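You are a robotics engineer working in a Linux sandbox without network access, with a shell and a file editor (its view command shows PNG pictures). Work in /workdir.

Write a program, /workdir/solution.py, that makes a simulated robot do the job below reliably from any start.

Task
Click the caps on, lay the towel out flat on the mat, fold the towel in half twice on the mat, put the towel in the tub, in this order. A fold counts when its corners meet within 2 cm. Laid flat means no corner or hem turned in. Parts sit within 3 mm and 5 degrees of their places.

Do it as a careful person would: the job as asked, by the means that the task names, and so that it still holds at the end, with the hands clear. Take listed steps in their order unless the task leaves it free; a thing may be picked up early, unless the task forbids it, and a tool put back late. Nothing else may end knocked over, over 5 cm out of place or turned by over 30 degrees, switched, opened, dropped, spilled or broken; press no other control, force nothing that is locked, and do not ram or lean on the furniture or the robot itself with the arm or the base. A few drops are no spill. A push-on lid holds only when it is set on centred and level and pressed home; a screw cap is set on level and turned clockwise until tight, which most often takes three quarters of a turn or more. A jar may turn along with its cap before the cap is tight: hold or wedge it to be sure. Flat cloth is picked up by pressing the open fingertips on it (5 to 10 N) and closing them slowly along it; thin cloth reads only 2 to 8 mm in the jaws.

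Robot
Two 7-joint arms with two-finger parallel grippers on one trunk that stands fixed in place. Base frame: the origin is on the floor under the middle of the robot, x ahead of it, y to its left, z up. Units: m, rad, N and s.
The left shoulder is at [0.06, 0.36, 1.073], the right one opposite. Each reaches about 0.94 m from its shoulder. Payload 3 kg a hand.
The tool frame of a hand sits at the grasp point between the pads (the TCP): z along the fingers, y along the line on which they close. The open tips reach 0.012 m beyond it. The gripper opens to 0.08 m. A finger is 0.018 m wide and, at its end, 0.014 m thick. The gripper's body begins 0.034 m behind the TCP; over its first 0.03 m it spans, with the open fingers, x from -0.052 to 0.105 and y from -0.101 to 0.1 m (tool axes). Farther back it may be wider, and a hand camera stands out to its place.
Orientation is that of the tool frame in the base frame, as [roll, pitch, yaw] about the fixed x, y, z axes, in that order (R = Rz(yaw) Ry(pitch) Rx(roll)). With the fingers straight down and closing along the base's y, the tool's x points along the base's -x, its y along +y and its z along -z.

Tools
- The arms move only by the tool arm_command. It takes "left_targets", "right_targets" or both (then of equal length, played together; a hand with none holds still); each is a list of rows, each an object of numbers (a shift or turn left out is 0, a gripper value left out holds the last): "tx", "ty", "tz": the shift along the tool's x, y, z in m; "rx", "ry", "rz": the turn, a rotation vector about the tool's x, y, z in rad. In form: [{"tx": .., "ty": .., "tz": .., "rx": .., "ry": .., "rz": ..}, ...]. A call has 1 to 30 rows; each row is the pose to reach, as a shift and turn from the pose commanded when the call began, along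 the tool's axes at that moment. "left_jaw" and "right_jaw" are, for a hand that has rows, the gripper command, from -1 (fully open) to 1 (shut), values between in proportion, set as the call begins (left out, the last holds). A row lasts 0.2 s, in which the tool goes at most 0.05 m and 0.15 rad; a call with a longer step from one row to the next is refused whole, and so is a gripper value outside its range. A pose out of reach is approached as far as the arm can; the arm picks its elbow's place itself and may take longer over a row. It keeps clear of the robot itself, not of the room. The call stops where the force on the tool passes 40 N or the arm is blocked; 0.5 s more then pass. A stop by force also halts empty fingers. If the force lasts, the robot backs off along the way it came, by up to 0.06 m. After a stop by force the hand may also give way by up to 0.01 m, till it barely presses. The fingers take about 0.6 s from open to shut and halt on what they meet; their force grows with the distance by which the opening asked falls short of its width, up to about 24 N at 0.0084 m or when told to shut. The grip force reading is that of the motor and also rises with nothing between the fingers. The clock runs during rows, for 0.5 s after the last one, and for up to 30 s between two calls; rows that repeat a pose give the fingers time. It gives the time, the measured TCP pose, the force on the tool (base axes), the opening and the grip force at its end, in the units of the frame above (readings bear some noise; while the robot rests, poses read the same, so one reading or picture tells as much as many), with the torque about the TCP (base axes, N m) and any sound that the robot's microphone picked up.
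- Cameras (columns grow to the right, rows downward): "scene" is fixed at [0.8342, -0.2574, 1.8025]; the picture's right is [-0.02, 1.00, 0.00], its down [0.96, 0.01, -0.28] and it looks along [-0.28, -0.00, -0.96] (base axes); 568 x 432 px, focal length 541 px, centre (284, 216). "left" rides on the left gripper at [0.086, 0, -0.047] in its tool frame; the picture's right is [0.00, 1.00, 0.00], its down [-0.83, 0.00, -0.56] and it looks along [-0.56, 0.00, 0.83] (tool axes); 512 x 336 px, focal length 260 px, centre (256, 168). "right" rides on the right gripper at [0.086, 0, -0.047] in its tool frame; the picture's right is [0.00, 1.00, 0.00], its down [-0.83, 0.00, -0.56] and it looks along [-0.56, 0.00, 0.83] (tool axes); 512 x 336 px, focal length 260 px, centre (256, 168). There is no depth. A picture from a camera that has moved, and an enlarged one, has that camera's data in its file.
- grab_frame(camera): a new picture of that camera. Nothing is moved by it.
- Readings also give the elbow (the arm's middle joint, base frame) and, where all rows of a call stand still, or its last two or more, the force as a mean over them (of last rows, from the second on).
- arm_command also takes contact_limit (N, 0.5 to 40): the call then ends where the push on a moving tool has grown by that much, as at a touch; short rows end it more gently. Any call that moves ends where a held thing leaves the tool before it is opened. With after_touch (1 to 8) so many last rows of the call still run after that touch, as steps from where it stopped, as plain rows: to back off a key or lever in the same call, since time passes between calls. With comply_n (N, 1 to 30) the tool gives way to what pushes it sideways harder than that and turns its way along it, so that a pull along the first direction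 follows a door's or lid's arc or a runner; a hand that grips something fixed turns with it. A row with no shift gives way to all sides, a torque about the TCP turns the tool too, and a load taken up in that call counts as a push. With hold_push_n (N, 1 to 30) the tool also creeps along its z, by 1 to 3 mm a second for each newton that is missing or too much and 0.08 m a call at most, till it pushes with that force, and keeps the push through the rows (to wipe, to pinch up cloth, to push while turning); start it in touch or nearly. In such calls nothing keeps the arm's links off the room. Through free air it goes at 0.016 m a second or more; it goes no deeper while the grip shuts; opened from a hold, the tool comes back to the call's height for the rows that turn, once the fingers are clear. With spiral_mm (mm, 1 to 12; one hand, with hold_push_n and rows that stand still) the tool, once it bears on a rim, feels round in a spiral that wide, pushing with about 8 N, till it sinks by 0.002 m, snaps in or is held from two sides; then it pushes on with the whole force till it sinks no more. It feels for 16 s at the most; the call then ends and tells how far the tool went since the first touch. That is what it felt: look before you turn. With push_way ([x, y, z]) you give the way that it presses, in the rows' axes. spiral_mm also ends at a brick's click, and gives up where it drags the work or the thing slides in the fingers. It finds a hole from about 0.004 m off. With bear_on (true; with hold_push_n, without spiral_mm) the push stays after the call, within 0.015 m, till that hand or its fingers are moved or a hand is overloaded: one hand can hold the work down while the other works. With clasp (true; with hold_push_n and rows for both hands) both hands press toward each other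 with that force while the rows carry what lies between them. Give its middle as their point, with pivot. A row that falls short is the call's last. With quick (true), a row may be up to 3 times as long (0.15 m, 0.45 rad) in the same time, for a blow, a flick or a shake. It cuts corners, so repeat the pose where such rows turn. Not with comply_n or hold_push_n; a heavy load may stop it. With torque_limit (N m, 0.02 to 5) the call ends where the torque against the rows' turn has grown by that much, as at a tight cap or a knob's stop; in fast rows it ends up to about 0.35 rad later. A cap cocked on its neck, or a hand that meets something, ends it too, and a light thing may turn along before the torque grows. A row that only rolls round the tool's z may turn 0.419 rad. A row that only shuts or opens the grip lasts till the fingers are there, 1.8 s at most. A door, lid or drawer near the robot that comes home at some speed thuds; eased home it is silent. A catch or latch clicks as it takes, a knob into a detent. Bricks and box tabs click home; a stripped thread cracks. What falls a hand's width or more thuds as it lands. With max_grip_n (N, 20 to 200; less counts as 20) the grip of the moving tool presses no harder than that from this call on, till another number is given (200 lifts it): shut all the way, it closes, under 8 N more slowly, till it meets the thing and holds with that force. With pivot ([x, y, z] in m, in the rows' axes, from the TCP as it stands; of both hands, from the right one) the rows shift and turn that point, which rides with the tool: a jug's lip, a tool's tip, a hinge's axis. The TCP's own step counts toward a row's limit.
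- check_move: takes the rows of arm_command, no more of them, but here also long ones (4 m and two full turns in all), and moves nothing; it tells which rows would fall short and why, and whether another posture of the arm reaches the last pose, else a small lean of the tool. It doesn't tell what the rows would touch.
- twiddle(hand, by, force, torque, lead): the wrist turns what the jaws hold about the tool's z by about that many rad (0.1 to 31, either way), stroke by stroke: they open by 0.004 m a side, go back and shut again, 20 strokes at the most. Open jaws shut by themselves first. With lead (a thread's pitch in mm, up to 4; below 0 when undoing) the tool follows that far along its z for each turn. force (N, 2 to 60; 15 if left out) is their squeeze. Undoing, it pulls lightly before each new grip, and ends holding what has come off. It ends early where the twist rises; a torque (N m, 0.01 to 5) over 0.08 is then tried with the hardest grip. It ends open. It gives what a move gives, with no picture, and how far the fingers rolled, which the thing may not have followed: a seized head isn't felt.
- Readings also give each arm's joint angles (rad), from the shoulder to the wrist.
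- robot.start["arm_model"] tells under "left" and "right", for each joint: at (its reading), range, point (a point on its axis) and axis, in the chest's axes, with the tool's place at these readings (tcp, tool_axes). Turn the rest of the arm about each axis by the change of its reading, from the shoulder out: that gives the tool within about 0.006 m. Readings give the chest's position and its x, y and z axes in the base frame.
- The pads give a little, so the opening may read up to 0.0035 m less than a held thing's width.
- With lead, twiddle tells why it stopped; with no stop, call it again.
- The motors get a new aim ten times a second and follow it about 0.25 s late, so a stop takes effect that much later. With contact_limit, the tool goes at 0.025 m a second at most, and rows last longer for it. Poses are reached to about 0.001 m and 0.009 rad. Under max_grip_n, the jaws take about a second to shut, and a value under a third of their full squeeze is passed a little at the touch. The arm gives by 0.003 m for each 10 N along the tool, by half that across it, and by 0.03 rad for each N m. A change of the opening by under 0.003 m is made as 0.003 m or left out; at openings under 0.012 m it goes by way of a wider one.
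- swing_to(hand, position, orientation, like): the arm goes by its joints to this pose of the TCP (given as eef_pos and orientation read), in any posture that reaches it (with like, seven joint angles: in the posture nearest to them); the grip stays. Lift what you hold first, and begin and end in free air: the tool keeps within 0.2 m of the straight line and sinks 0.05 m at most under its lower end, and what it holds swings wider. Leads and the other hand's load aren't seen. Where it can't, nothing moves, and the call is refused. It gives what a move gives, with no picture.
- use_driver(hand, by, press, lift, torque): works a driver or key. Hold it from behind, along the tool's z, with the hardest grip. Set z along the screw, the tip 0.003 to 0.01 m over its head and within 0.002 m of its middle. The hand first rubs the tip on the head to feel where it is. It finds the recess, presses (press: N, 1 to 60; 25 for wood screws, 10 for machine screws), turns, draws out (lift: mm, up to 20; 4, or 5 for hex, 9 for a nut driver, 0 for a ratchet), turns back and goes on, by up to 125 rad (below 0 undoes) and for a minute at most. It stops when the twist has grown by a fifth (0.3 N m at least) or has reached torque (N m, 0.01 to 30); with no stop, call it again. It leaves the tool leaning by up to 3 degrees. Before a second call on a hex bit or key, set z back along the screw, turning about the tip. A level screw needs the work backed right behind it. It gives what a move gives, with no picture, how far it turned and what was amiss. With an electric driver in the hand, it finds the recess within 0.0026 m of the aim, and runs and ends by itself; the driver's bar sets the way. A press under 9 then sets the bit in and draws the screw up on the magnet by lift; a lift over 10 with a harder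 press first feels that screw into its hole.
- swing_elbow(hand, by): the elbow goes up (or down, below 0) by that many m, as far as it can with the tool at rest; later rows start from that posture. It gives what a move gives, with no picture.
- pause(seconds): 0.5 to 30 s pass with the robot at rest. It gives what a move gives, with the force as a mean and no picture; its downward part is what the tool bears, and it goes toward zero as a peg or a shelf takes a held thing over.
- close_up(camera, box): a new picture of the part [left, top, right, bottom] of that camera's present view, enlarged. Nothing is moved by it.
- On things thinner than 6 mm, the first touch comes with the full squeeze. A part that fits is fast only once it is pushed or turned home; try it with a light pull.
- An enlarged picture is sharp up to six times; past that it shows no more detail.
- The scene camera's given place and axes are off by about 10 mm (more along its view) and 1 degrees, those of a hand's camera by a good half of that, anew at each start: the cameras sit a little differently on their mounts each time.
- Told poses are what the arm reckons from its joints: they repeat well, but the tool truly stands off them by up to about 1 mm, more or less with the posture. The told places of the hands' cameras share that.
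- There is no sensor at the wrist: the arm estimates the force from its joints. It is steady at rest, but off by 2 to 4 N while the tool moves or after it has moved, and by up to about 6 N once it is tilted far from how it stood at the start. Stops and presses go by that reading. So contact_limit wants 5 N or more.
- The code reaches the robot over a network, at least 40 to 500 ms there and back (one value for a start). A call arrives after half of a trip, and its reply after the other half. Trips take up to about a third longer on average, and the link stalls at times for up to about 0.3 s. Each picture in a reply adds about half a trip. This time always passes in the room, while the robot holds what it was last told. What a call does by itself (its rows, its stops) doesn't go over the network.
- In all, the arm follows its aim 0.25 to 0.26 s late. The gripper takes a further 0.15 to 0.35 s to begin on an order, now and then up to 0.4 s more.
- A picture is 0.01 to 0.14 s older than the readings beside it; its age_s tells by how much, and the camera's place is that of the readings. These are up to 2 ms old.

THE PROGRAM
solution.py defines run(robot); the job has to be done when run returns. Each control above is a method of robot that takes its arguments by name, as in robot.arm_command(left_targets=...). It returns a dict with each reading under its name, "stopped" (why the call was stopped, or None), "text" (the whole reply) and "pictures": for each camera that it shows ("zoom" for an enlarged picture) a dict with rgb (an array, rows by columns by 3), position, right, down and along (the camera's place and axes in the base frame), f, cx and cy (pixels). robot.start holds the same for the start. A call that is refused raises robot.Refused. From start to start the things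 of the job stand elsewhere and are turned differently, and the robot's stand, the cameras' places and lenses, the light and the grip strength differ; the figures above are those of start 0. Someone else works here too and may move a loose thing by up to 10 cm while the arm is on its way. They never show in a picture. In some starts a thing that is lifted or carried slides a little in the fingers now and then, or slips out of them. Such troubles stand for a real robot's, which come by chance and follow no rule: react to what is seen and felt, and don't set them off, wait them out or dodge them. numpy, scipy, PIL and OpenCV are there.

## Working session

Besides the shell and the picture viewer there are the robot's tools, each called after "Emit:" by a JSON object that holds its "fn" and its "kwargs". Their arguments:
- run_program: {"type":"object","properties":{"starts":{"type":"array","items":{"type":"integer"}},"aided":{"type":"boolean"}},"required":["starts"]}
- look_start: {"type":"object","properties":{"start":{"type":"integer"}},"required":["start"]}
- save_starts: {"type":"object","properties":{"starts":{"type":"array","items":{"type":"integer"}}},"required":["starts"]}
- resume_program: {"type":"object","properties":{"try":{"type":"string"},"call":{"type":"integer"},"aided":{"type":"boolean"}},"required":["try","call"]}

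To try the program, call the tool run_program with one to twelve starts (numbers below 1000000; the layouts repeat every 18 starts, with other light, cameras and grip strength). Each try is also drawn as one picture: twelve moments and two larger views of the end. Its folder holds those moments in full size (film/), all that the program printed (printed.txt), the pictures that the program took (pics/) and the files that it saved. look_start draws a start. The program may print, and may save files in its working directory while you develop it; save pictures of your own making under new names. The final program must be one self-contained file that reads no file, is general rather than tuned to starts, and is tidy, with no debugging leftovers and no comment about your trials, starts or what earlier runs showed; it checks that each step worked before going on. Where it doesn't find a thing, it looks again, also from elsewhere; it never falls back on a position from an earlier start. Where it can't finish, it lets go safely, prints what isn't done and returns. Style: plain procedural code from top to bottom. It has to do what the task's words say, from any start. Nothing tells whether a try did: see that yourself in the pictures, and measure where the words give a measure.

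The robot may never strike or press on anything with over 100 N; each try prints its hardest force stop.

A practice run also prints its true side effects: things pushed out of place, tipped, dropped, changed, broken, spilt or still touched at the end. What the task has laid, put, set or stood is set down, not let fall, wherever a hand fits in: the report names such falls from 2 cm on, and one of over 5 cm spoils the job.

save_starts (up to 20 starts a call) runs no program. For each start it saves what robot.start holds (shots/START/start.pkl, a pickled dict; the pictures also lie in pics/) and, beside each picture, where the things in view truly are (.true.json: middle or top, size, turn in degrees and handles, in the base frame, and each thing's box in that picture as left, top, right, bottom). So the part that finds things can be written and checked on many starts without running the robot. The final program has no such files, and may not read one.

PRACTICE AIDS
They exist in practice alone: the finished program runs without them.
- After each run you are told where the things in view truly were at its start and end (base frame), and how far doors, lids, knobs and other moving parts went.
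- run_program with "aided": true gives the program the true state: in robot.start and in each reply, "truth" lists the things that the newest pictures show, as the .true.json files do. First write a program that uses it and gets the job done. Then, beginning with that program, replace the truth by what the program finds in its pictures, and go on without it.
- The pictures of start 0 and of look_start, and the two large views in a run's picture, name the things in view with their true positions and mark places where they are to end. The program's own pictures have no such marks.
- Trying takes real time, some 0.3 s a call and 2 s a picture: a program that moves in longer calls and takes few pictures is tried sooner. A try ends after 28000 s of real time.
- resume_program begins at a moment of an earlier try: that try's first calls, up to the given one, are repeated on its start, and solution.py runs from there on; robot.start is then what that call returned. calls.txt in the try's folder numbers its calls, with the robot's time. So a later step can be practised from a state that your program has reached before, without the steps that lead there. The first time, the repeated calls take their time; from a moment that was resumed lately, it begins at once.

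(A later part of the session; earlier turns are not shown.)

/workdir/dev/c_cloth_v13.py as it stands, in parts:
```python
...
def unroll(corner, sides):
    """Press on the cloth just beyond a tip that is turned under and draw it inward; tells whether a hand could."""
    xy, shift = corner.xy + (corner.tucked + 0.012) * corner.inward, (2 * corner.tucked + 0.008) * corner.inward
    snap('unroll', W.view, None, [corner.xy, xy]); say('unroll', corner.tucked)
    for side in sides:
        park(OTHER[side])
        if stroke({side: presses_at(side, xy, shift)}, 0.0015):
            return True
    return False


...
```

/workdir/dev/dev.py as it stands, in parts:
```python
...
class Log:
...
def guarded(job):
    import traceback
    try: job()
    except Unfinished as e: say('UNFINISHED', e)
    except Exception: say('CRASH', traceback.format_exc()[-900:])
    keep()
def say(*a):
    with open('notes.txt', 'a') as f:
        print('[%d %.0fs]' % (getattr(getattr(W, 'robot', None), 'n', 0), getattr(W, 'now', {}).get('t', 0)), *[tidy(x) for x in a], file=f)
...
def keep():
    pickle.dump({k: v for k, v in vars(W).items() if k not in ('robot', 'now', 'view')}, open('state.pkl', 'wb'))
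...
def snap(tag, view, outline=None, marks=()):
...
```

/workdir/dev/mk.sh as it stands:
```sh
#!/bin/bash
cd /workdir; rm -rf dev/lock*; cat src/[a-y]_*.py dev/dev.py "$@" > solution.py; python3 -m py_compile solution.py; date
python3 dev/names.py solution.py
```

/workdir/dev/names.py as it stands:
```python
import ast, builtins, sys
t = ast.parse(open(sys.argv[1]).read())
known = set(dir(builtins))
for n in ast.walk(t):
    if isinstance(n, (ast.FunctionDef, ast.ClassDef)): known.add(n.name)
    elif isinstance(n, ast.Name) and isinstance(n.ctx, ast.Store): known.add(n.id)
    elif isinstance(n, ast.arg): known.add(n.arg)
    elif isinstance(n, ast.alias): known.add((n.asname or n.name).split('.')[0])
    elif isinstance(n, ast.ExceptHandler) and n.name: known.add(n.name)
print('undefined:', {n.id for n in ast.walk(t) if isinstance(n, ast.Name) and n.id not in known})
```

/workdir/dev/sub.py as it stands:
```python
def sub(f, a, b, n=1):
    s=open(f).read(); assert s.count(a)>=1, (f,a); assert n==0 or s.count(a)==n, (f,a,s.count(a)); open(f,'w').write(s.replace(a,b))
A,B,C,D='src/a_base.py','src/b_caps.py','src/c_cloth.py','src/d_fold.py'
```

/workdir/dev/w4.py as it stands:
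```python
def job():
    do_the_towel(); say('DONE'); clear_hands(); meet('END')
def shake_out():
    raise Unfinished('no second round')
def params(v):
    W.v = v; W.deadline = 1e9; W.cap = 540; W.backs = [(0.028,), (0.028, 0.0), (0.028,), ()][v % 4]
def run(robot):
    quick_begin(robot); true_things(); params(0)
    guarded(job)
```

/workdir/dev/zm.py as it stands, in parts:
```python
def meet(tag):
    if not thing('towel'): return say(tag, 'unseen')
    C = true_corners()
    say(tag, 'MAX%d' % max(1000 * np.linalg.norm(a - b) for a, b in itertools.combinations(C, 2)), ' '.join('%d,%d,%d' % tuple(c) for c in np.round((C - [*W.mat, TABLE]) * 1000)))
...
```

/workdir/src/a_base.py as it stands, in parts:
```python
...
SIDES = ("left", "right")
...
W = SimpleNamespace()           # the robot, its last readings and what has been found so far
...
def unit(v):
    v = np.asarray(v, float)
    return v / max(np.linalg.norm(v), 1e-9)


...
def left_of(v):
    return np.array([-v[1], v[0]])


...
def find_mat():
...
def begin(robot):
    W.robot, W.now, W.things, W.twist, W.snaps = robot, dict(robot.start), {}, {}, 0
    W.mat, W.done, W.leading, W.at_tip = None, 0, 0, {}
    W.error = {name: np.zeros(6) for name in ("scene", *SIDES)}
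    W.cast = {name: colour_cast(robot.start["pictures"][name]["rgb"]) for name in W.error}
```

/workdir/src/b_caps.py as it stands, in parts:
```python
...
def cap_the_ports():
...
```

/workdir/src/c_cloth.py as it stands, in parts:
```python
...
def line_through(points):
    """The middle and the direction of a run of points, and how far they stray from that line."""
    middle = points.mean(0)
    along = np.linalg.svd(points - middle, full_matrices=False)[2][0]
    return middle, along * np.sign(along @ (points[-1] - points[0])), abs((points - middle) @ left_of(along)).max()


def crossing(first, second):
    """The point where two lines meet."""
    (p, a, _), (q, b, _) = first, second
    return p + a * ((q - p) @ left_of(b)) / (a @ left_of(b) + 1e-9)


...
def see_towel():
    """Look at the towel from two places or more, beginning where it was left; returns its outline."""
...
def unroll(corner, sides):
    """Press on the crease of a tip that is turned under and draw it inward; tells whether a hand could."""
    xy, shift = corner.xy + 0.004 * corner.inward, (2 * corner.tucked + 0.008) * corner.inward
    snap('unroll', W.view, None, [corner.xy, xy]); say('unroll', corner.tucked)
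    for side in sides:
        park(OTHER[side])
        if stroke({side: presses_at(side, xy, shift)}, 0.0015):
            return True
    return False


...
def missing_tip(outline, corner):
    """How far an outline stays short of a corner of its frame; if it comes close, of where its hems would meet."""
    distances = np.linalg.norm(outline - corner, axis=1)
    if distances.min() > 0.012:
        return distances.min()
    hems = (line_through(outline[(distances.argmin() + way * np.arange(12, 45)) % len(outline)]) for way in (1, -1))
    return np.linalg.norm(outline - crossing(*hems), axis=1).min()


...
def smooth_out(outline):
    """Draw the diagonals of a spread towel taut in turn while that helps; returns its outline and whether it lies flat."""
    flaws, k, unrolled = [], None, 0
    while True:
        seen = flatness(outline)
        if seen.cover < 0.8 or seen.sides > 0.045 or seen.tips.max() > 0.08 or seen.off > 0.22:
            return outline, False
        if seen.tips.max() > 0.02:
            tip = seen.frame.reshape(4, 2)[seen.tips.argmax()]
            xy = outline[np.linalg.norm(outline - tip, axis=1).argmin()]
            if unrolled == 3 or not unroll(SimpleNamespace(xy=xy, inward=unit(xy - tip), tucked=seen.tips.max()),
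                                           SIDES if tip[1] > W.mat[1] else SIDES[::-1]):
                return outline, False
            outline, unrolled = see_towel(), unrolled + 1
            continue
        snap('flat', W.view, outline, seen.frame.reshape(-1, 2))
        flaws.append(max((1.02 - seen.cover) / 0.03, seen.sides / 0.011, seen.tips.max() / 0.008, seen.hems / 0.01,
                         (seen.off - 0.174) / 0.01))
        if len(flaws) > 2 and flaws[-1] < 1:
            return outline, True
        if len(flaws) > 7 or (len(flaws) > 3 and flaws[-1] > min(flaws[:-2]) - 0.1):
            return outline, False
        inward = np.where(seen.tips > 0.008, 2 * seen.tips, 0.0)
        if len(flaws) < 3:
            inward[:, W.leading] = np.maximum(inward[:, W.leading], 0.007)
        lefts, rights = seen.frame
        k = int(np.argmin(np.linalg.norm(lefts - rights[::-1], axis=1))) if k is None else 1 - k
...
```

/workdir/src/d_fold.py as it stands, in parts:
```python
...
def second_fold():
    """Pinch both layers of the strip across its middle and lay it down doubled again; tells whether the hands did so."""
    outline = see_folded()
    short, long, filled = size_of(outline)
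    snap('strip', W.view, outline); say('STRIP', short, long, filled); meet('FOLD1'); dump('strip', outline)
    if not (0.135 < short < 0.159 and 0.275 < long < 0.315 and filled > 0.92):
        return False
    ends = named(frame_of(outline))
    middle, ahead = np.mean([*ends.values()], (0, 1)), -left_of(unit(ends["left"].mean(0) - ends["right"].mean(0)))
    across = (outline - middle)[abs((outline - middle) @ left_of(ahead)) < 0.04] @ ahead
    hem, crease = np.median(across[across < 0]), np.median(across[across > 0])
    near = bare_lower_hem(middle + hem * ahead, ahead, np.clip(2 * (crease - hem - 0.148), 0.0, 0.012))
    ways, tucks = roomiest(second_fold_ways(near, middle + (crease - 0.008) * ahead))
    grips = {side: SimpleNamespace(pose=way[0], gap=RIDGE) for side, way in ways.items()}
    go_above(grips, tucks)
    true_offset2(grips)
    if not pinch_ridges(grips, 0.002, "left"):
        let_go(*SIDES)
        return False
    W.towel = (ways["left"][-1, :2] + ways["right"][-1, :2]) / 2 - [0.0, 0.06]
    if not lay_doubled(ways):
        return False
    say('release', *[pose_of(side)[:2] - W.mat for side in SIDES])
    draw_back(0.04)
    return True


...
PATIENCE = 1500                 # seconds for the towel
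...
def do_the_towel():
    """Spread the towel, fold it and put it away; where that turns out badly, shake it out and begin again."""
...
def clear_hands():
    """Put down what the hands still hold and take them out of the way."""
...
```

```bash
cd /workdir && grep -h "offset2" runs/08[0-6]_start*/notes.txt | cut -d' ' -f4- | tr '\n' '|'; python3 - <<'E'
exec(open('dev/sub.py').read())
sub(C,'''    """Press on the crease of a tip that is turned under and draw it inward; tells whether a hand could."""
    xy, shift = corner.xy + 0.004 * corner.inward, (2 * corner.tucked + 0.008) * corner.inward
''','''    """Press on the cloth just beyond a tip that is turned under and draw it inward; tells whether a hand could."""
    xy, shift = corner.xy + (corner.tucked + 0.012) * corner.inward, (2 * corner.tucked + 0.008) * corner.inward
''')
sub(C,'''    distances = np.linalg.norm(outline - corner, axis=1)
    if distances.min() > 0.012:
        return distances.min()
    hems = (line_through(outline[(distances.argmin() + way * np.arange(12, 45)) % len(outline)]) for way in (1, -1))
    return np.linalg.norm(outline - crossing(*hems), axis=1).min()
''','''    distances = np.linalg.norm(outline - corner, axis=1)
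    first, second = (line_through(outline[(distances.argmin() + way * np.arange(12, 45)) % len(outline)]) for way in (1, -1))
    if distances.min() > 0.012 or abs(first[1] @ second[1]) > 0.4:
        return distances.min()
    return min(np.linalg.norm(outline - crossing(first, second), axis=1).min(), distances.min() + 0.008)
''')
sub(C,'''    flaws, k, unrolled = [], None, 0
''','''    flaws, k, mends = [], None, []
''')
sub(C,'''        if seen.tips.max() > 0.02:
            tip = seen.frame.reshape(4, 2)[seen.tips.argmax()]
            xy = outline[np.linalg.norm(outline - tip, axis=1).argmin()]
            if unrolled == 3 or not unroll(SimpleNamespace(xy=xy, inward=unit(xy - tip), tucked=seen.tips.max()),
                                           SIDES if tip[1] > W.mat[1] else SIDES[::-1]):
                return outline, False
            outline, unrolled = see_towel(), unrolled + 1
            continue
        snap('flat', W.view, outline, seen.frame.reshape(-1, 2))
        flaws.append(max((1.02 - seen.cover) / 0.03, seen.sides / 0.011, seen.tips.max() / 0.008, seen.hems / 0.01,
                         (seen.off - 0.174) / 0.01))
''','''        stubborn = seen.tips.max() > 0.008 and len(flaws) > 1 and turn_out not in mends
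        if stubborn or seen.tips.max() > 0.02:
            tip = seen.frame.reshape(4, 2)[seen.tips.argmax()]
            corner = SimpleNamespace(xy=outline[np.linalg.norm(outline - tip, axis=1).argmin()],
                                     inward=unit(seen.frame.mean((0, 1)) - tip), tucked=seen.tips.max())
            mends.append(turn_out if stubborn or len(mends) == 1 else unroll)
            if len(mends) > 3 or not (mends[-1](corner, SIDES if tip[1] > W.mat[1] else SIDES[::-1]) or stubborn):
                return outline, False
            outline = see_towel()
            continue
        snap('flat', W.view, outline, seen.frame.reshape(-1, 2))
        doubt = 0.6 + 0.2 * max(len(flaws), 2)      # a size that no stroke changes may be an error of the cameras
        flaws.append(max((1.02 - seen.cover) / 0.03 / doubt, seen.sides / 0.011 / doubt, seen.tips.max() / 0.008,
                         seen.hems / 0.01, (seen.off - 0.174) / 0.01))
''')
sub(D,'''    across = (outline - middle)''','''    middle = middle - 0.0025 * left_of(ahead)       # the half that comes to lie below falls short by about twice that
    across = (outline - middle)''')
E
cat > dev/w5.py <<'E'
def run(robot):
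    begin(Log(robot)); W.cap = 900
    def job():
        find_mat(); keep(); say('calibrated')
        cap_the_ports(); say('CAPS', W.snaps)
        W.done, W.deadline = 1, W.now["t"] + PATIENCE
        do_the_towel(); say('DONE'); clear_hands(); meet('END')
    guarded(job)
E
bash dev/mk.sh dev/zm.py dev/w4.py; python3 dev/dry.py 6 0 2>&1 | grep -E "True|False|Error|ROOM|room|plan|Trace|line " | cut -c1-160;  python3 dev/dry.py 4 0 2>&1 | grep -E "True|False|Error|ROOM|room|plan|Trace|line " | cut -c1-160
```

```text
-0.0 -0.6|-0.8 -0.8|0.6 0.8|-1.3 -0.9|-1.4 -3.6|-3.6 -5.8|-1.7 -0.9|1.3 1.5|-0.6 -1.1|-1.5 -2.1|0.5 -0.2|-0.6 0.7|-2.3 -2.7|-5.5 -7.8|-1.2 -3.6|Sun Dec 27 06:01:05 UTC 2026
undefined: set()
True
[(np.False_, np.float64(2.49)), (np.True_, np.float64(1.72)), (np.False_, np.float64(1.04))]
[(np.True_, np.float64(2.52)), (np.False_, np.float64(1.69)), (np.False_, np.float64(1.04))]
[62 87s] fold plan (1,2) (([-1.571  0.     0.1  ],[ 1.571 -0.     0.   ]),0,[0.03  0.028])
[95 138s] room 1 0.002347
[122 178s] NO ROOM -0.002626
False
True
True
[(np.False_, np.float64(2.61)), (np.True_, np.float64(1.79)), (np.False_, np.float64(1.14))]
[(np.True_, np.float64(2.59)), (np.False_, np.float64(1.81)), (np.False_, np.float64(1.14))]
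[56 79s] fold plan (1,2) (([-1.571 -0.     0.1  ],[1.571 0.    0.   ]),0,[0.029 0.028])
[89 130s] room 1 0.003217
[119 174s] NO ROOM -0.002625
False
True
```

```bash
cd /workdir && sed -i 's/middle = middle - 0.0025 \* left_of(ahead) /middle = middle - 0.002 * left_of(ahead) /' src/d_fold.py && bash dev/mk.sh dev/zm.py dev/w5.py && grep -n "W.v\b\|W.backs\|which()\|number()" solution.py | cut -c1-100
```

```text
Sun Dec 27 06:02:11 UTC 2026
undefined: set()
1937:def number():
1939:def which(): return number() % 18
1944:    f = f'/workdir/cache/{number()}.pkl'
1991:    T = [t for c in ('scene', 'left', 'right') for t in json.load(open(f'/workdir/shots/{which(
```

Emit:
{"fn": "run_program", "kwargs": {"starts": [108,109,110,111,112,113,114,115,118,120,123,124], "aided": true}}

```text
start 108: the program ran to its end; ended at 648 s after 350 calls; force stops 1, the hardest at 40 N; side effects: none; picture: runs/089_start108/film.png
truly, at the start (base frame, m): glue manifold middle [0.608, -0.524, 0.763], turned 174.0 degrees; yellow port cap middle [0.719, -0.497, 0.749], turned -79.0 degrees; yellow port cap middle [0.585, -0.6, 0.749], turned -129.0 degrees; yellow port cap middle [0.468, -0.465, 0.749], turned 120.0 degrees; yellow port cap middle [0.453, -0.558, 0.749], turned -37.0 degrees; towel middle [0.77, 0.027, 0.756], its own corners [[0.745, 0.028, 0.741], [0.714, -0.04, 0.756], [0.729, 0.003, 0.777], [0.832, 0.138, 0.741]], 28% lying open; mat top [0.64, -0.255, 0.741], turned -90.0 degrees; tub top [0.54, 0.07, 0.744], turned -90.0 degrees; tub middle [0.54, 0.07, 0.765], turned -90.0 degrees; burnt screen middle [0.89, -0.095, 0.765], turned -90.0 degrees; new screen middle [0.875, -0.155, 0.765], turned -90.0 degrees; screen retainer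 middle [0.92, -0.035, 0.745], turned -90.0 degrees; glue filter base middle [0.895, -0.27, 0.803], turned -90.0 degrees
truly, at the end (base frame, m): glue manifold middle [0.606, -0.52, 0.763], turned 173.0 degrees; yellow port cap middle [0.625, -0.522, 0.784], turned -74.0 degrees; yellow port cap middle [0.549, -0.513, 0.784], turned -22.0 degrees; yellow port cap middle [0.663, -0.526, 0.784], turned 120.0 degrees; yellow port cap middle [0.587, -0.517, 0.784], turned 54.0 degrees; towel middle [0.547, 0.067, 0.749], its own corners [[0.48, 0.004, 0.753], [0.484, -0.011, 0.748], [0.474, -0.008, 0.746], [0.475, 0.003, 0.745]], 25% lying open; mat top [0.64, -0.255, 0.741], turned -90.0 degrees; tub top [0.54, 0.07, 0.744], turned -90.0 degrees; tub middle [0.54, 0.07, 0.765], turned -90.0 degrees

start 109: the program ran to its end; ended at 610 s after 339 calls; force stops 2, the hardest at 40 N; side effects: none; picture: runs/089_start109/film.png
truly, at the start (base frame, m): glue manifold middle [0.603, -0.413, 0.763], turned -91.0 degrees; yellow port cap middle [0.523, -0.399, 0.749], turned -16.0 degrees; yellow port cap middle [0.415, -0.439, 0.749], turned 48.0 degrees; yellow port cap middle [0.362, -0.449, 0.749], turned -148.0 degrees; yellow port cap middle [0.371, -0.409, 0.749], turned 178.0 degrees; towel middle [0.683, 0.158, 0.756], its own corners [[0.659, 0.152, 0.741], [0.666, 0.093, 0.78], [0.669, 0.089, 0.774], [0.68, 0.276, 0.741]], 28% lying open; mat top [0.54, -0.155, 0.741], turned -90.0 degrees; tub top [0.44, 0.17, 0.744], turned -90.0 degrees; tub middle [0.44, 0.17, 0.765], turned -90.0 degrees; rubber stamp middle [0.49, 0.455, 0.918], turned -90.0 degrees; burnt screen middle [0.79, 0.005, 0.765], turned -90.0 degrees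; test record slip middle [0.375, 0.44, 0.881], its own corners [[0.325, 0.474, 0.88], [0.325, 0.406, 0.881], [0.425, 0.406, 0.88], [0.425, 0.474, 0.88]], 100% lying open; new screen middle [0.775, -0.055, 0.765], turned -90.0 degrees; screen retainer middle [0.82, 0.065, 0.745], turned -90.0 degrees
truly, at the end (base frame, m): glue manifold middle [0.605, -0.416, 0.763], turned -90.0 degrees; yellow port cap middle [0.604, -0.473, 0.784], turned -80.0 degrees; yellow port cap middle [0.605, -0.435, 0.784], turned 74.0 degrees; yellow port cap middle [0.605, -0.397, 0.784], turned -48.0 degrees; yellow port cap middle [0.605, -0.359, 0.784], turned -81.0 degrees; towel middle [0.443, 0.169, 0.748], its own corners [[0.375, 0.105, 0.757], [0.378, 0.09, 0.748], [0.372, 0.101, 0.748], [0.375, 0.103, 0.746]], 26% lying open; mat top [0.54, -0.155, 0.741], turned -90.0 degrees; tub top [0.44, 0.17, 0.744], turned -90.0 degrees; test record slip middle [0.375, 0.44, 0.881], its own corners [[0.325, 0.474, 0.88], [0.325, 0.406, 0.881], [0.425, 0.406, 0.88], [0.425, 0.474, 0.88]], 100% lying open; rubber stamp middle [0.49, 0.455, 0.918], turned -90.0 degrees; test record slip middle [0.379, 0.512, 0.881], its own corners [[0.329, 0.546, 0.88], [0.329, 0.478, 0.88], [0.429, 0.478, 0.88], [0.429, 0.546, 0.88]], 100% lying open; ink pad middle [0.485, 0.555, 0.886], turned -88.0 degrees; test record slip middle [0.375, 0.584, 0.881], its own corners [[0.325, 0.618, 0.88], [0.325, 0.55, 0.88], [0.425, 0.55, 0.88], [0.425, 0.618, 0.88]], 100% lying open; stem guide block middle [0.59, 0.535, 0.895], turned -96.0 degrees; scrap tray middle [0.72, -0.425, 0.755], turned -90.0 degrees; tub middle [0.44, 0.17, 0.765], turned -90.0 degrees

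start 110: the program ran to its end; ended at 700 s after 423 calls; force stops 3, the hardest at 40 N; side effects: none; picture: runs/089_start110/film.png
truly, at the start (base frame, m): glue manifold middle [0.472, -0.353, 0.764], turned -76.0 degrees; yellow port cap middle [0.345, -0.493, 0.749], turned -166.0 degrees; yellow port cap middle [0.463, -0.461, 0.749], turned 159.0 degrees; yellow port cap middle [0.516, -0.495, 0.749], turned -116.0 degrees; yellow port cap middle [0.598, -0.404, 0.749], turned 155.0 degrees; towel middle [0.661, 0.234, 0.758], its own corners [[0.644, 0.229, 0.741], [0.655, 0.162, 0.757], [0.633, 0.174, 0.763], [0.666, 0.358, 0.741]], 26% lying open; mat top [0.54, -0.155, 0.741], turned -90.0 degrees; tub top [0.44, 0.17, 0.744], turned -90.0 degrees; scrap tray middle [0.72, -0.425, 0.755], turned -90.0 degrees; tub middle [0.44, 0.17, 0.765], turned -90.0 degrees; filter bell middle [0.785, -0.295, 0.777], turned -90.0 degrees; new screen middle [0.775, -0.055, 0.765], turned -90.0 degrees; burnt screen middle [0.79, 0.005, 0.765], turned -90.0 degrees; black thumb nut middle [0.815, -0.36, 0.749], turned -90.0 degrees; screen retainer middle [0.82, 0.065, 0.745], turned -90.0 degrees; glue filter base middle [0.795, -0.17, 0.803], turned -90.0 degrees
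truly, at the end (base frame, m): glue manifold middle [0.473, -0.355, 0.764], turned -74.0 degrees; yellow port cap middle [0.478, -0.373, 0.784], turned -142.0 degrees; yellow port cap middle [0.457, -0.3, 0.785], turned -173.0 degrees; yellow port cap middle [0.468, -0.337, 0.785], turned -64.0 degrees; yellow port cap middle [0.488, -0.41, 0.784], turned 135.0 degrees; towel middle [0.444, 0.169, 0.748], its own corners [[0.377, 0.105, 0.757], [0.384, 0.091, 0.751], [0.364, 0.097, 0.746], [0.371, 0.107, 0.745]], 28% lying open; mat top [0.54, -0.155, 0.741], turned -90.0 degrees; tub top [0.44, 0.17, 0.744], turned -90.0 degrees; scrap tray middle [0.72, -0.425, 0.755], turned -90.0 degrees; tub middle [0.44, 0.17, 0.765], turned -90.0 degrees; filter bell middle [0.785, -0.295, 0.777], turned -90.0 degrees

start 111: the program ran to its end; ended at 901 s after 438 calls; force stops 5, the hardest at 40 N; side effects: none; picture: runs/089_start111/film.png
truly, at the start (base frame, m): glue manifold middle [0.585, -0.419, 0.763], turned -89.0 degrees; yellow port cap middle [0.634, -0.374, 0.749], turned -160.0 degrees; yellow port cap middle [0.489, -0.379, 0.749], turned -36.0 degrees; yellow port cap middle [0.386, -0.386, 0.749], turned 22.0 degrees; yellow port cap middle [0.47, -0.432, 0.749], turned -61.0 degrees; towel middle [0.68, 0.172, 0.756], its own corners [[0.658, 0.177, 0.741], [0.61, 0.128, 0.755], [0.646, 0.152, 0.773], [0.749, 0.232, 0.741]], 28% lying open; mat top [0.54, -0.155, 0.741], turned -90.0 degrees; tub top [0.44, 0.17, 0.744], turned -90.0 degrees; tub middle [0.44, 0.17, 0.765], turned -90.0 degrees; scrap tray middle [0.72, -0.425, 0.755], turned -90.0 degrees; filter bell middle [0.785, -0.295, 0.777], turned -90.0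 degrees
truly, at the end (base frame, m): glue manifold middle [0.586, -0.417, 0.763], turned -89.0 degrees; yellow port cap middle [0.585, -0.36, 0.784], turned 135.0 degrees; yellow port cap middle [0.585, -0.398, 0.784], turned -95.0 degrees; yellow port cap middle [0.586, -0.474, 0.784], turned -52.0 degrees; yellow port cap middle [0.586, -0.436, 0.784], turned -118.0 degrees; towel middle [0.505, -0.134, 0.743], its own corners [[0.637, 0.021, 0.748], [0.382, -0.015, 0.752], [0.373, -0.286, 0.742], [0.659, -0.271, 0.742]], 95% lying open; mat top [0.54, -0.155, 0.741], turned -90.0 degrees; tub top [0.432, 0.172, 0.744], turned -91.0 degrees; scrap tray middle [0.72, -0.425, 0.755], turned -90.0 degrees; tub middle [0.432, 0.172, 0.765], turned -91.0 degrees; filter bell middle [0.785, -0.295, 0.777], turned -90.0 degrees; glue filter base middle [0.795, -0.17, 0.803], turned -90.0 degrees

start 112: the program ran to its end; ended at 903 s after 543 calls; force stops 8, the hardest at 40 N; side effects: none; picture: runs/089_start112/film.png
truly, at the start (base frame, m): glue manifold middle [0.511, -0.686, 0.763], turned -92.0 degrees; yellow port cap middle [0.326, -0.628, 0.749], turned 34.0 degrees; yellow port cap middle [0.4, -0.68, 0.749], turned -173.0 degrees; yellow port cap middle [0.38, -0.747, 0.749], turned 62.0 degrees; yellow port cap middle [0.321, -0.747, 0.749], turned 97.0 degrees; towel middle [0.605, -0.123, 0.755], its own corners [[0.588, -0.118, 0.741], [0.568, -0.193, 0.743], [0.555, -0.166, 0.759], [0.669, -0.017, 0.741]], 28% lying open; mat top [0.49, -0.405, 0.741], turned -90.0 degrees; tub top [0.39, -0.08, 0.744], turned -90.0 degrees; tub middle [0.39, -0.08, 0.765], turned -90.0 degrees; rubber stamp middle [0.44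, 0.205, 0.918], turned -90.0 degrees; test record slip middle [0.325, 0.19, 0.881], its own corners [[0.275, 0.224, 0.88], [0.275, 0.156, 0.881], [0.375, 0.156, 0.88], [0.375, 0.224, 0.88]], 100% lying open; bronze bush middle [0.54, 0.285, 0.912], slid to 0.0 (shut 0.0, open 0.01); stem guide block middle [0.54, 0.285, 0.895], turned -96.0 degrees; test record slip middle [0.329, 0.262, 0.881], its own corners [[0.279, 0.296, 0.88], [0.279, 0.228, 0.88], [0.379, 0.228, 0.88], [0.379, 0.296, 0.88]], 100% lying open; ink pad middle [0.435, 0.305, 0.886], turned -88.0 degrees; burnt screen middle [0.74, -0.245, 0.765], turned -90.0 degrees
truly, at the end (base frame, m): glue manifold middle [0.513, -0.686, 0.763], turned -92.0 degrees; yellow port cap middle [0.512, -0.705, 0.784], turned -23.0 degrees; yellow port cap middle [0.511, -0.743, 0.784], turned 118.0 degrees; yellow port cap middle [0.513, -0.667, 0.784], turned 69.0 degrees; yellow port cap middle [0.514, -0.629, 0.784], turned -128.0 degrees; towel middle [0.559, -0.148, 0.752], its own corners [[0.476, -0.271, 0.742], [0.506, -0.268, 0.742], [0.571, -0.029, 0.741], [0.557, -0.018, 0.741]], 40% lying open; mat top [0.49, -0.405, 0.741], turned -90.0 degrees; tub top [0.39, -0.08, 0.744], turned -90.0 degrees; new screen middle [0.725, -0.305, 0.765], turned -90.0 degrees; burnt screen middle [0.74, -0.245, 0.765], turned -90.0 degrees; screen retainer middle [0.77, -0.185, 0.745], turned -90.0 degrees; glue filter base middle [0.745, -0.42, 0.803], turned -90.0 degrees; tub middle [0.39, -0.08, 0.765], turned -90.0 degrees; filter bell middle [0.735, -0.545, 0.777], turned -90.0 degrees; leaflet middle [0.929, -0.405, 0.873], turned -90.0 degrees; scrap tray middle [0.67, -0.675, 0.755], turned -90.0 degrees
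truly, parts that move: bronze bush slides from 0 (shut) to 10 (open) mm: 0 at the start, 0 to 0 on the way, 0 at the end

start 113: the program ran to its end; ended at 676 s after 355 calls; force stops 3, the hardest at 40 N; side effects: none; picture: runs/089_start113/film.png
truly, at the start (base frame, m): glue manifold middle [0.558, -0.52, 0.763], turned 146.0 degrees; yellow port cap middle [0.441, -0.486, 0.749], turned 22.0 degrees; yellow port cap middle [0.448, -0.55, 0.749], turned -56.0 degrees; yellow port cap middle [0.367, -0.464, 0.749], turned -34.0 degrees; yellow port cap middle [0.37, -0.515, 0.749], turned 44.0 degrees; towel middle [0.698, 0.085, 0.755], its own corners [[0.678, 0.092, 0.741], [0.652, 0.017, 0.745], [0.658, 0.039, 0.749], [0.776, 0.183, 0.741]], 29% lying open; mat top [0.54, -0.255, 0.741], turned -90.0 degrees; tub top [0.44, 0.07, 0.744], turned -90.0 degrees; tub middle [0.44, 0.07, 0.765], turned -90.0 degrees; burnt screen middle [0.79, -0.095, 0.765], turned -90.0 degrees; new screen middle [0.775, -0.155, 0.765], turned -90.0 degrees; screen retainer middle [0.82, -0.035, 0.745], turned -90.0 degrees; rubber stamp middle [0.49, 0.355, 0.918], turned -90.0 degrees; glue filter base middle [0.795, -0.27, 0.803], turned -90.0 degrees; test record slip middle [0.375, 0.34, 0.881], its own corners [[0.325, 0.374, 0.88], [0.325, 0.306, 0.881], [0.425, 0.306, 0.88], [0.425, 0.374, 0.88]], 100% lying open; scrap tray middle [0.72, -0.525, 0.755], turned -90.0 degrees
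truly, at the end (base frame, m): glue manifold middle [0.557, -0.522, 0.763], turned 147.0 degrees; yellow port cap middle [0.573, -0.533, 0.784], turned -9.0 degrees; yellow port cap middle [0.541, -0.512, 0.784], turned -105.0 degrees; yellow port cap middle [0.605, -0.553, 0.784], turned -85.0 degrees; yellow port cap middle [0.51, -0.491, 0.784], turned 116.0 degrees; towel middle [0.446, 0.07, 0.748], its own corners [[0.379, 0.005, 0.751], [0.385, -0.011, 0.746], [0.378, -0.008, 0.745], [0.38, 0.005, 0.745]], 27% lying open; mat top [0.54, -0.255, 0.741], turned -90.0 degrees; tub top [0.44, 0.07, 0.744], turned -90.0 degrees; test record slip middle [0.375, 0.34, 0.881], its own corners [[0.325, 0.374, 0.88], [0.325, 0.306, 0.881], [0.425, 0.306, 0.88], [0.425, 0.374, 0.88]], 100% lying open; rubber stamp middle [0.49, 0.355, 0.918], turned -90.0 degrees; test record slip middle [0.379, 0.412, 0.881], its own corners [[0.329, 0.446, 0.88], [0.329, 0.378, 0.88], [0.429, 0.378, 0.88], [0.429, 0.446, 0.88]], 100% lying open; ink pad middle [0.485, 0.455, 0.886], turned -88.0 degrees; test record slip middle [0.375, 0.484, 0.881], its own corners [[0.325, 0.518, 0.88], [0.325, 0.45, 0.88], [0.425, 0.45, 0.88], [0.425, 0.518, 0.88]], 100% lying open; bronze bush middle [0.59, 0.435, 0.912], slid to 0.0 (shut 0.0, open 0.01); stem guide block middle [0.59, 0.435, 0.895], turned -96.0 degrees; scrap tray middle [0.72, -0.525, 0.755], turned -90.0 degrees
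truly, parts that move: bronze bush slides from 0 (shut) to 10 (open) mm: 0 at the start, 0 to 0 on the way, 0 at the end

start 114: the program ran to its end; ended at 929 s after 520 calls; force stops 11, the hardest at 40 N; side effects: none; picture: runs/089_start114/film.png
truly, at the start (base frame, m): glue manifold middle [0.509, -0.645, 0.763], turned -156.0 degrees; yellow port cap middle [0.399, -0.645, 0.749], turned 127.0 degrees; yellow port cap middle [0.591, -0.726, 0.749], turned -78.0 degrees; yellow port cap middle [0.302, -0.748, 0.749], turned 177.0 degrees; yellow port cap middle [0.512, -0.739, 0.749], turned -138.0 degrees; towel middle [0.624, -0.042, 0.755], its own corners [[0.601, -0.036, 0.741], [0.562, -0.103, 0.748], [0.595, -0.05, 0.765], [0.691, 0.048, 0.741]], 28% lying open; mat top [0.49, -0.405, 0.741], turned -90.0 degrees; tub top [0.39, -0.08, 0.744], turned -90.0 degrees; rubber stamp middle [0.44, 0.205, 0.918], turned -90.0 degrees; tub middle [0.39, -0.08, 0.765], turned -90.0 degrees; filter bell middle [0.735, -0.545, 0.777], turned -90.0 degrees; scrap tray middle [0.67, -0.675, 0.755], turned -90.0 degrees; glue filter base middle [0.745, -0.42, 0.803], turned -90.0 degrees; new screen middle [0.725, -0.305, 0.765], turned -90.0 degrees; black thumb nut middle [0.765, -0.61, 0.749], turned -90.0 degrees
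truly, at the end (base frame, m): glue manifold middle [0.507, -0.645, 0.763], turned -155.0 degrees; yellow port cap middle [0.455, -0.668, 0.784], turned -173.0 degrees; yellow port cap middle [0.559, -0.621, 0.784], turned -20.0 degrees; yellow port cap middle [0.49, -0.653, 0.784], turned -108.0 degrees; yellow port cap middle [0.525, -0.637, 0.784], turned -46.0 degrees; towel middle [0.509, -0.406, 0.746], its own corners [[0.351, -0.287, 0.752], [0.637, -0.263, 0.745], [0.64, -0.515, 0.776], [0.402, -0.549, 0.753]], 81% lying open; mat top [0.49, -0.405, 0.741], turned -90.0 degrees; tub top [0.39, -0.08, 0.744], turned -90.0 degrees; scrap tray middle [0.67, -0.675, 0.755], turned -90.0 degrees; filter bell middle [0.735, -0.545, 0.777], turned -90.0 degrees; tub middle [0.39, -0.08, 0.765], turned -90.0 degrees; black thumb nut middle [0.765, -0.61, 0.749], turned -90.0 degrees; glue filter base middle [0.745, -0.42, 0.803], turned -90.0 degrees

start 115: the program ran to its end; ended at 901 s after 442 calls; force stops 2, the hardest at 40 N; side effects: shop towel is still touched; picture: runs/089_start115/film.png
truly, at the start (base frame, m): glue manifold middle [0.682, -0.487, 0.763], turned -94.0 degrees; yellow port cap middle [0.472, -0.45, 0.749], turned -31.0 degrees; yellow port cap middle [0.55, -0.441, 0.749], turned -150.0 degrees; yellow port cap middle [0.617, -0.435, 0.749], turned -75.0 degrees; yellow port cap middle [0.523, -0.486, 0.749], turned 136.0 degrees; towel middle [0.793, 0.158, 0.756], its own corners [[0.77, 0.153, 0.741], [0.761, 0.08, 0.744], [0.744, 0.13, 0.766], [0.835, 0.248, 0.741]], 26% lying open; mat top [0.64, -0.205, 0.741], turned -90.0 degrees; tub top [0.54, 0.12, 0.744], turned -90.0 degrees; tub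 middle [0.54, 0.12, 0.765], turned -90.0 degrees; rubber stamp middle [0.59, 0.405, 0.918], turned -90.0 degrees
truly, at the end (base frame, m): glue manifold middle [0.688, -0.488, 0.763], turned -94.0 degrees; yellow port cap middle [0.686, -0.507, 0.784], turned -96.0 degrees; yellow port cap middle [0.683, -0.545, 0.784], turned 137.0 degrees; yellow port cap middle [0.692, -0.432, 0.784], turned -19.0 degrees; yellow port cap middle [0.689, -0.47, 0.784], turned -168.0 degrees; towel middle [0.601, -0.199, 0.742], its own corners [[0.738, -0.049, 0.742], [0.447, -0.062, 0.741], [0.473, -0.351, 0.742], [0.752, -0.339, 0.742]], 97% lying open; mat top [0.64, -0.205, 0.741], turned -90.0 degrees; tub top [0.54, 0.12, 0.744], turned -90.0 degrees; filter bell middle [0.885, -0.345, 0.777], turned -90.0 degrees; scrap tray middle [0.82, -0.475, 0.755], turned -90.0 degrees; glue filter base middle [0.895, -0.22, 0.803], turned -90.0 degrees; black thumb nut middle [0.915, -0.41, 0.749], turned -90.0 degrees; tub middle [0.54, 0.12, 0.765], turned -90.0 degrees; new screen middle [0.875, -0.105, 0.765], turned -90.0 degrees; burnt screen middle [0.89, -0.045, 0.765], turned -90.0 degrees; screen retainer middle [0.92, 0.015, 0.745], turned -90.0 degrees

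start 118: the program ran to its end; ended at 487 s after 289 calls; force stops 1, the hardest at 40 N; side effects: none; picture: runs/089_start118/film.png
truly, at the start (base frame, m): glue manifold middle [0.615, -0.501, 0.764], turned -143.0 degrees; yellow port cap middle [0.693, -0.644, 0.749], turned -116.0 degrees; yellow port cap middle [0.513, -0.521, 0.749], turned -1.0 degrees; yellow port cap middle [0.472, -0.533, 0.749], turned -5.0 degrees; yellow port cap middle [0.595, -0.611, 0.749], turned 43.0 degrees; towel middle [0.743, -0.022, 0.755], its own corners [[0.722, -0.019, 0.741], [0.71, -0.094, 0.744], [0.711, -0.079, 0.749], [0.802, 0.087, 0.741]], 29% lying open; mat top [0.64, -0.305, 0.741], turned -90.0 degrees; tub top [0.54, 0.02, 0.744], turned -90.0 degrees; tub middle [0.54, 0.02, 0.765], turned -90.0 degrees; test record slip middle [0.475, 0.29, 0.881], its own corners [[0.425, 0.324, 0.88], [0.425, 0.256, 0.881], [0.525, 0.256, 0.88], [0.525, 0.324, 0.88]], 100% lying open; rubber stamp middle [0.59, 0.305, 0.918], turned -90.0 degrees
truly, at the end (base frame, m): glue manifold middle [0.615, -0.499, 0.764], turned -147.0 degrees; yellow port cap middle [0.631, -0.489, 0.785], turned -34.0 degrees; yellow port cap middle [0.599, -0.51, 0.784], turned -6.0 degrees; yellow port cap middle [0.568, -0.53, 0.784], turned -11.0 degrees; yellow port cap middle [0.663, -0.468, 0.785], turned 157.0 degrees; towel middle [0.542, 0.025, 0.749], its own corners [[0.474, -0.043, 0.747], [0.489, -0.06, 0.749], [0.477, -0.053, 0.747], [0.481, -0.043, 0.745]], 26% lying open; mat top [0.64, -0.305, 0.741], turned -90.0 degrees; tub top [0.54, 0.02, 0.744], turned -90.0 degrees; test record slip middle [0.475, 0.29, 0.881], its own corners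 [[0.425, 0.324, 0.88], [0.425, 0.256, 0.881], [0.525, 0.256, 0.88], [0.525, 0.324, 0.88]], 100% lying open; test record slip middle [0.479, 0.362, 0.881], its own corners [[0.429, 0.396, 0.88], [0.429, 0.328, 0.88], [0.529, 0.328, 0.88], [0.529, 0.396, 0.88]], 100% lying open; rubber stamp middle [0.59, 0.305, 0.918], turned -90.0 degrees; test record slip middle [0.475, 0.434, 0.881], its own corners [[0.425, 0.468, 0.88], [0.425, 0.4, 0.88], [0.525, 0.4, 0.88], [0.525, 0.468, 0.88]], 100% lying open; tub middle [0.54, 0.02, 0.765], turned -90.0 degrees

start 120: the program ran to its end; ended at 506 s after 305 calls; force stops 1, the hardest at 40 N; side effects: none; picture: runs/089_start120/film.png
truly, at the start (base frame, m): glue manifold middle [0.667, -0.473, 0.764], turned 106.0 degrees; yellow port cap middle [0.513, -0.61, 0.749], turned 20.0 degrees; yellow port cap middle [0.471, -0.577, 0.749], turned -159.0 degrees; yellow port cap middle [0.721, -0.607, 0.749], turned 66.0 degrees; yellow port cap middle [0.465, -0.48, 0.749], turned 127.0 degrees; towel middle [0.771, 0.09, 0.756], its own corners [[0.751, 0.094, 0.741], [0.723, 0.029, 0.75], [0.724, 0.036, 0.754], [0.812, 0.195, 0.741]], 26% lying open; mat top [0.64, -0.255, 0.741], turned -90.0 degrees; tub top [0.54, 0.07, 0.744], turned -90.0 degrees; tub middle [0.54, 0.07, 0.765], turned -90.0 degrees; test record slip middle [0.475, 0.34, 0.881], its own corners [[0.425, 0.374, 0.88], [0.425, 0.306, 0.881], [0.525, 0.306, 0.88], [0.525, 0.374, 0.88]], 100% lying open
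truly, at the end (base frame, m): glue manifold middle [0.669, -0.473, 0.764], turned 107.0 degrees; yellow port cap middle [0.652, -0.418, 0.785], turned 51.0 degrees; yellow port cap middle [0.675, -0.491, 0.784], turned -128.0 degrees; yellow port cap middle [0.663, -0.455, 0.784], turned 122.0 degrees; yellow port cap middle [0.686, -0.527, 0.784], turned 86.0 degrees; towel middle [0.544, 0.071, 0.749], its own corners [[0.479, -0.007, 0.751], [0.481, -0.008, 0.745], [0.478, -0.004, 0.745], [0.479, 0.015, 0.745]], 25% lying open; mat top [0.64, -0.255, 0.741], turned -90.0 degrees; tub top [0.54, 0.07, 0.744], turned -90.0 degrees; test record slip middle [0.475, 0.34, 0.881], its own corners [[0.425, 0.374, 0.88], [0.425, 0.306, 0.881], [0.525, 0.306, 0.88], [0.525, 0.374, 0.88]], 100% lying open; test record slip middle [0.479, 0.412, 0.881], its own corners [[0.429, 0.446, 0.88], [0.429, 0.378, 0.88], [0.529, 0.378, 0.88], [0.529, 0.446, 0.88]], 100% lying open; rubber stamp middle [0.59, 0.355, 0.918], turned -90.0 degrees; test record slip middle [0.475, 0.484, 0.881], its own corners [[0.425, 0.518, 0.88], [0.425, 0.45, 0.88], [0.525, 0.45, 0.88], [0.525, 0.518, 0.88]], 100% lying open; tub middle [0.54, 0.07, 0.765], turned -90.0 degrees

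start 123: the program ran to its end; ended at 875 s after 435 calls; force stops 3, the hardest at 40 N; side effects: none; picture: runs/089_start123/film.png
truly, at the start (base frame, m): glue manifold middle [0.549, -0.657, 0.763], turned 98.0 degrees; yellow port cap middle [0.64, -0.639, 0.749], turned -30.0 degrees; yellow port cap middle [0.411, -0.626, 0.749], turned -138.0 degrees; yellow port cap middle [0.359, -0.708, 0.749], turned -63.0 degrees; yellow port cap middle [0.471, -0.627, 0.749], turned 5.0 degrees; towel middle [0.711, -0.031, 0.755], its own corners [[0.69, -0.037, 0.741], [0.692, -0.111, 0.743], [0.672, -0.082, 0.761], [0.751, 0.063, 0.741]], 28% lying open; mat top [0.54, -0.355, 0.741], turned -90.0 degrees; tub top [0.44, -0.03, 0.744], turned -90.0 degrees; tub middle [0.44, -0.03, 0.765], turned -90.0 degrees; scrap tray middle [0.72, -0.625, 0.755], turned -90.0 degrees; burnt screen middle [0.79, -0.195, 0.765], turned -90.0 degrees; filter bell middle [0.785, -0.495, 0.777], turned -90.0 degrees; screen retainer middle [0.82, -0.135, 0.745], turned -90.0 degrees; new screen middle [0.775, -0.255, 0.765], turned -90.0 degrees; glue filter base middle [0.795, -0.37, 0.803], turned -90.0 degrees
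truly, at the end (base frame, m): glue manifold middle [0.549, -0.654, 0.763], turned 99.0 degrees; yellow port cap middle [0.546, -0.636, 0.784], turned -99.0 degrees; yellow port cap middle [0.552, -0.673, 0.784], turned 159.0 degrees; yellow port cap middle [0.54, -0.598, 0.784], turned -19.0 degrees; yellow port cap middle [0.558, -0.711, 0.784], turned -109.0 degrees; towel middle [0.448, -0.022, 0.751], its own corners [[0.383, -0.098, 0.761], [0.393, -0.086, 0.745], [0.391, -0.099, 0.745], [0.408, -0.098, 0.745]], 26% lying open; mat top [0.54, -0.355, 0.741], turned -90.0 degrees; tub top [0.44, -0.03, 0.744], turned -90.0 degrees; test record slip middle [0.375, 0.24, 0.881], its own corners [[0.325, 0.274, 0.88], [0.325, 0.206, 0.881], [0.425, 0.206, 0.88], [0.425, 0.274, 0.88]], 100% lying open; scrap tray middle [0.72, -0.625, 0.755], turned -90.0 degrees; tub middle [0.44, -0.03, 0.765], turned -90.0 degrees; filter bell middle [0.785, -0.495, 0.777], turned -90.0 degrees

start 124: the program ran to its end; ended at 566 s after 292 calls; force stops 1, the hardest at 40 N; side effects: none; picture: runs/089_start124/film.png
truly, at the start (base frame, m): glue manifold middle [0.429, -0.456, 0.763], turned -176.0 degrees; yellow port cap middle [0.534, -0.395, 0.749], turned -23.0 degrees; yellow port cap middle [0.469, -0.39, 0.749], turned -3.0 degrees; yellow port cap middle [0.588, -0.443, 0.749], turned 110.0 degrees; yellow port cap middle [0.405, -0.378, 0.749], turned 126.0 degrees; towel middle [0.669, 0.133, 0.755], its own corners [[0.649, 0.132, 0.741], [0.621, 0.073, 0.772], [0.629, 0.066, 0.761], [0.703, 0.238, 0.741]], 28% lying open; mat top [0.54, -0.155, 0.741], turned -90.0 degrees; tub top [0.44, 0.17, 0.744], turned -90.0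 degrees; tub middle [0.44, 0.17, 0.765], turned -90.0 degrees
truly, at the end (base frame, m): glue manifold middle [0.428, -0.453, 0.763], turned -175.0 degrees; yellow port cap middle [0.371, -0.458, 0.784], turned 20.0 degrees; yellow port cap middle [0.447, -0.451, 0.784], turned -17.0 degrees; yellow port cap middle [0.409, -0.455, 0.784], turned 118.0 degrees; yellow port cap middle [0.485, -0.448, 0.784], turned 90.0 degrees; towel middle [0.442, 0.175, 0.749], its own corners [[0.382, 0.105, 0.755], [0.383, 0.091, 0.745], [0.371, 0.102, 0.747], [0.368, 0.125, 0.746]], 27% lying open; mat top [0.54, -0.155, 0.741], turned -90.0 degrees; tub top [0.44, 0.17, 0.744], turned -90.0 degrees; scrap tray middle [0.72, -0.425, 0.755], turned -90.0 degrees; tub middle [0.44, 0.17, 0.765], turned -90.0 degrees; filter bell middle [0.785, -0.295, 0.777], turned -90.0 degrees
```

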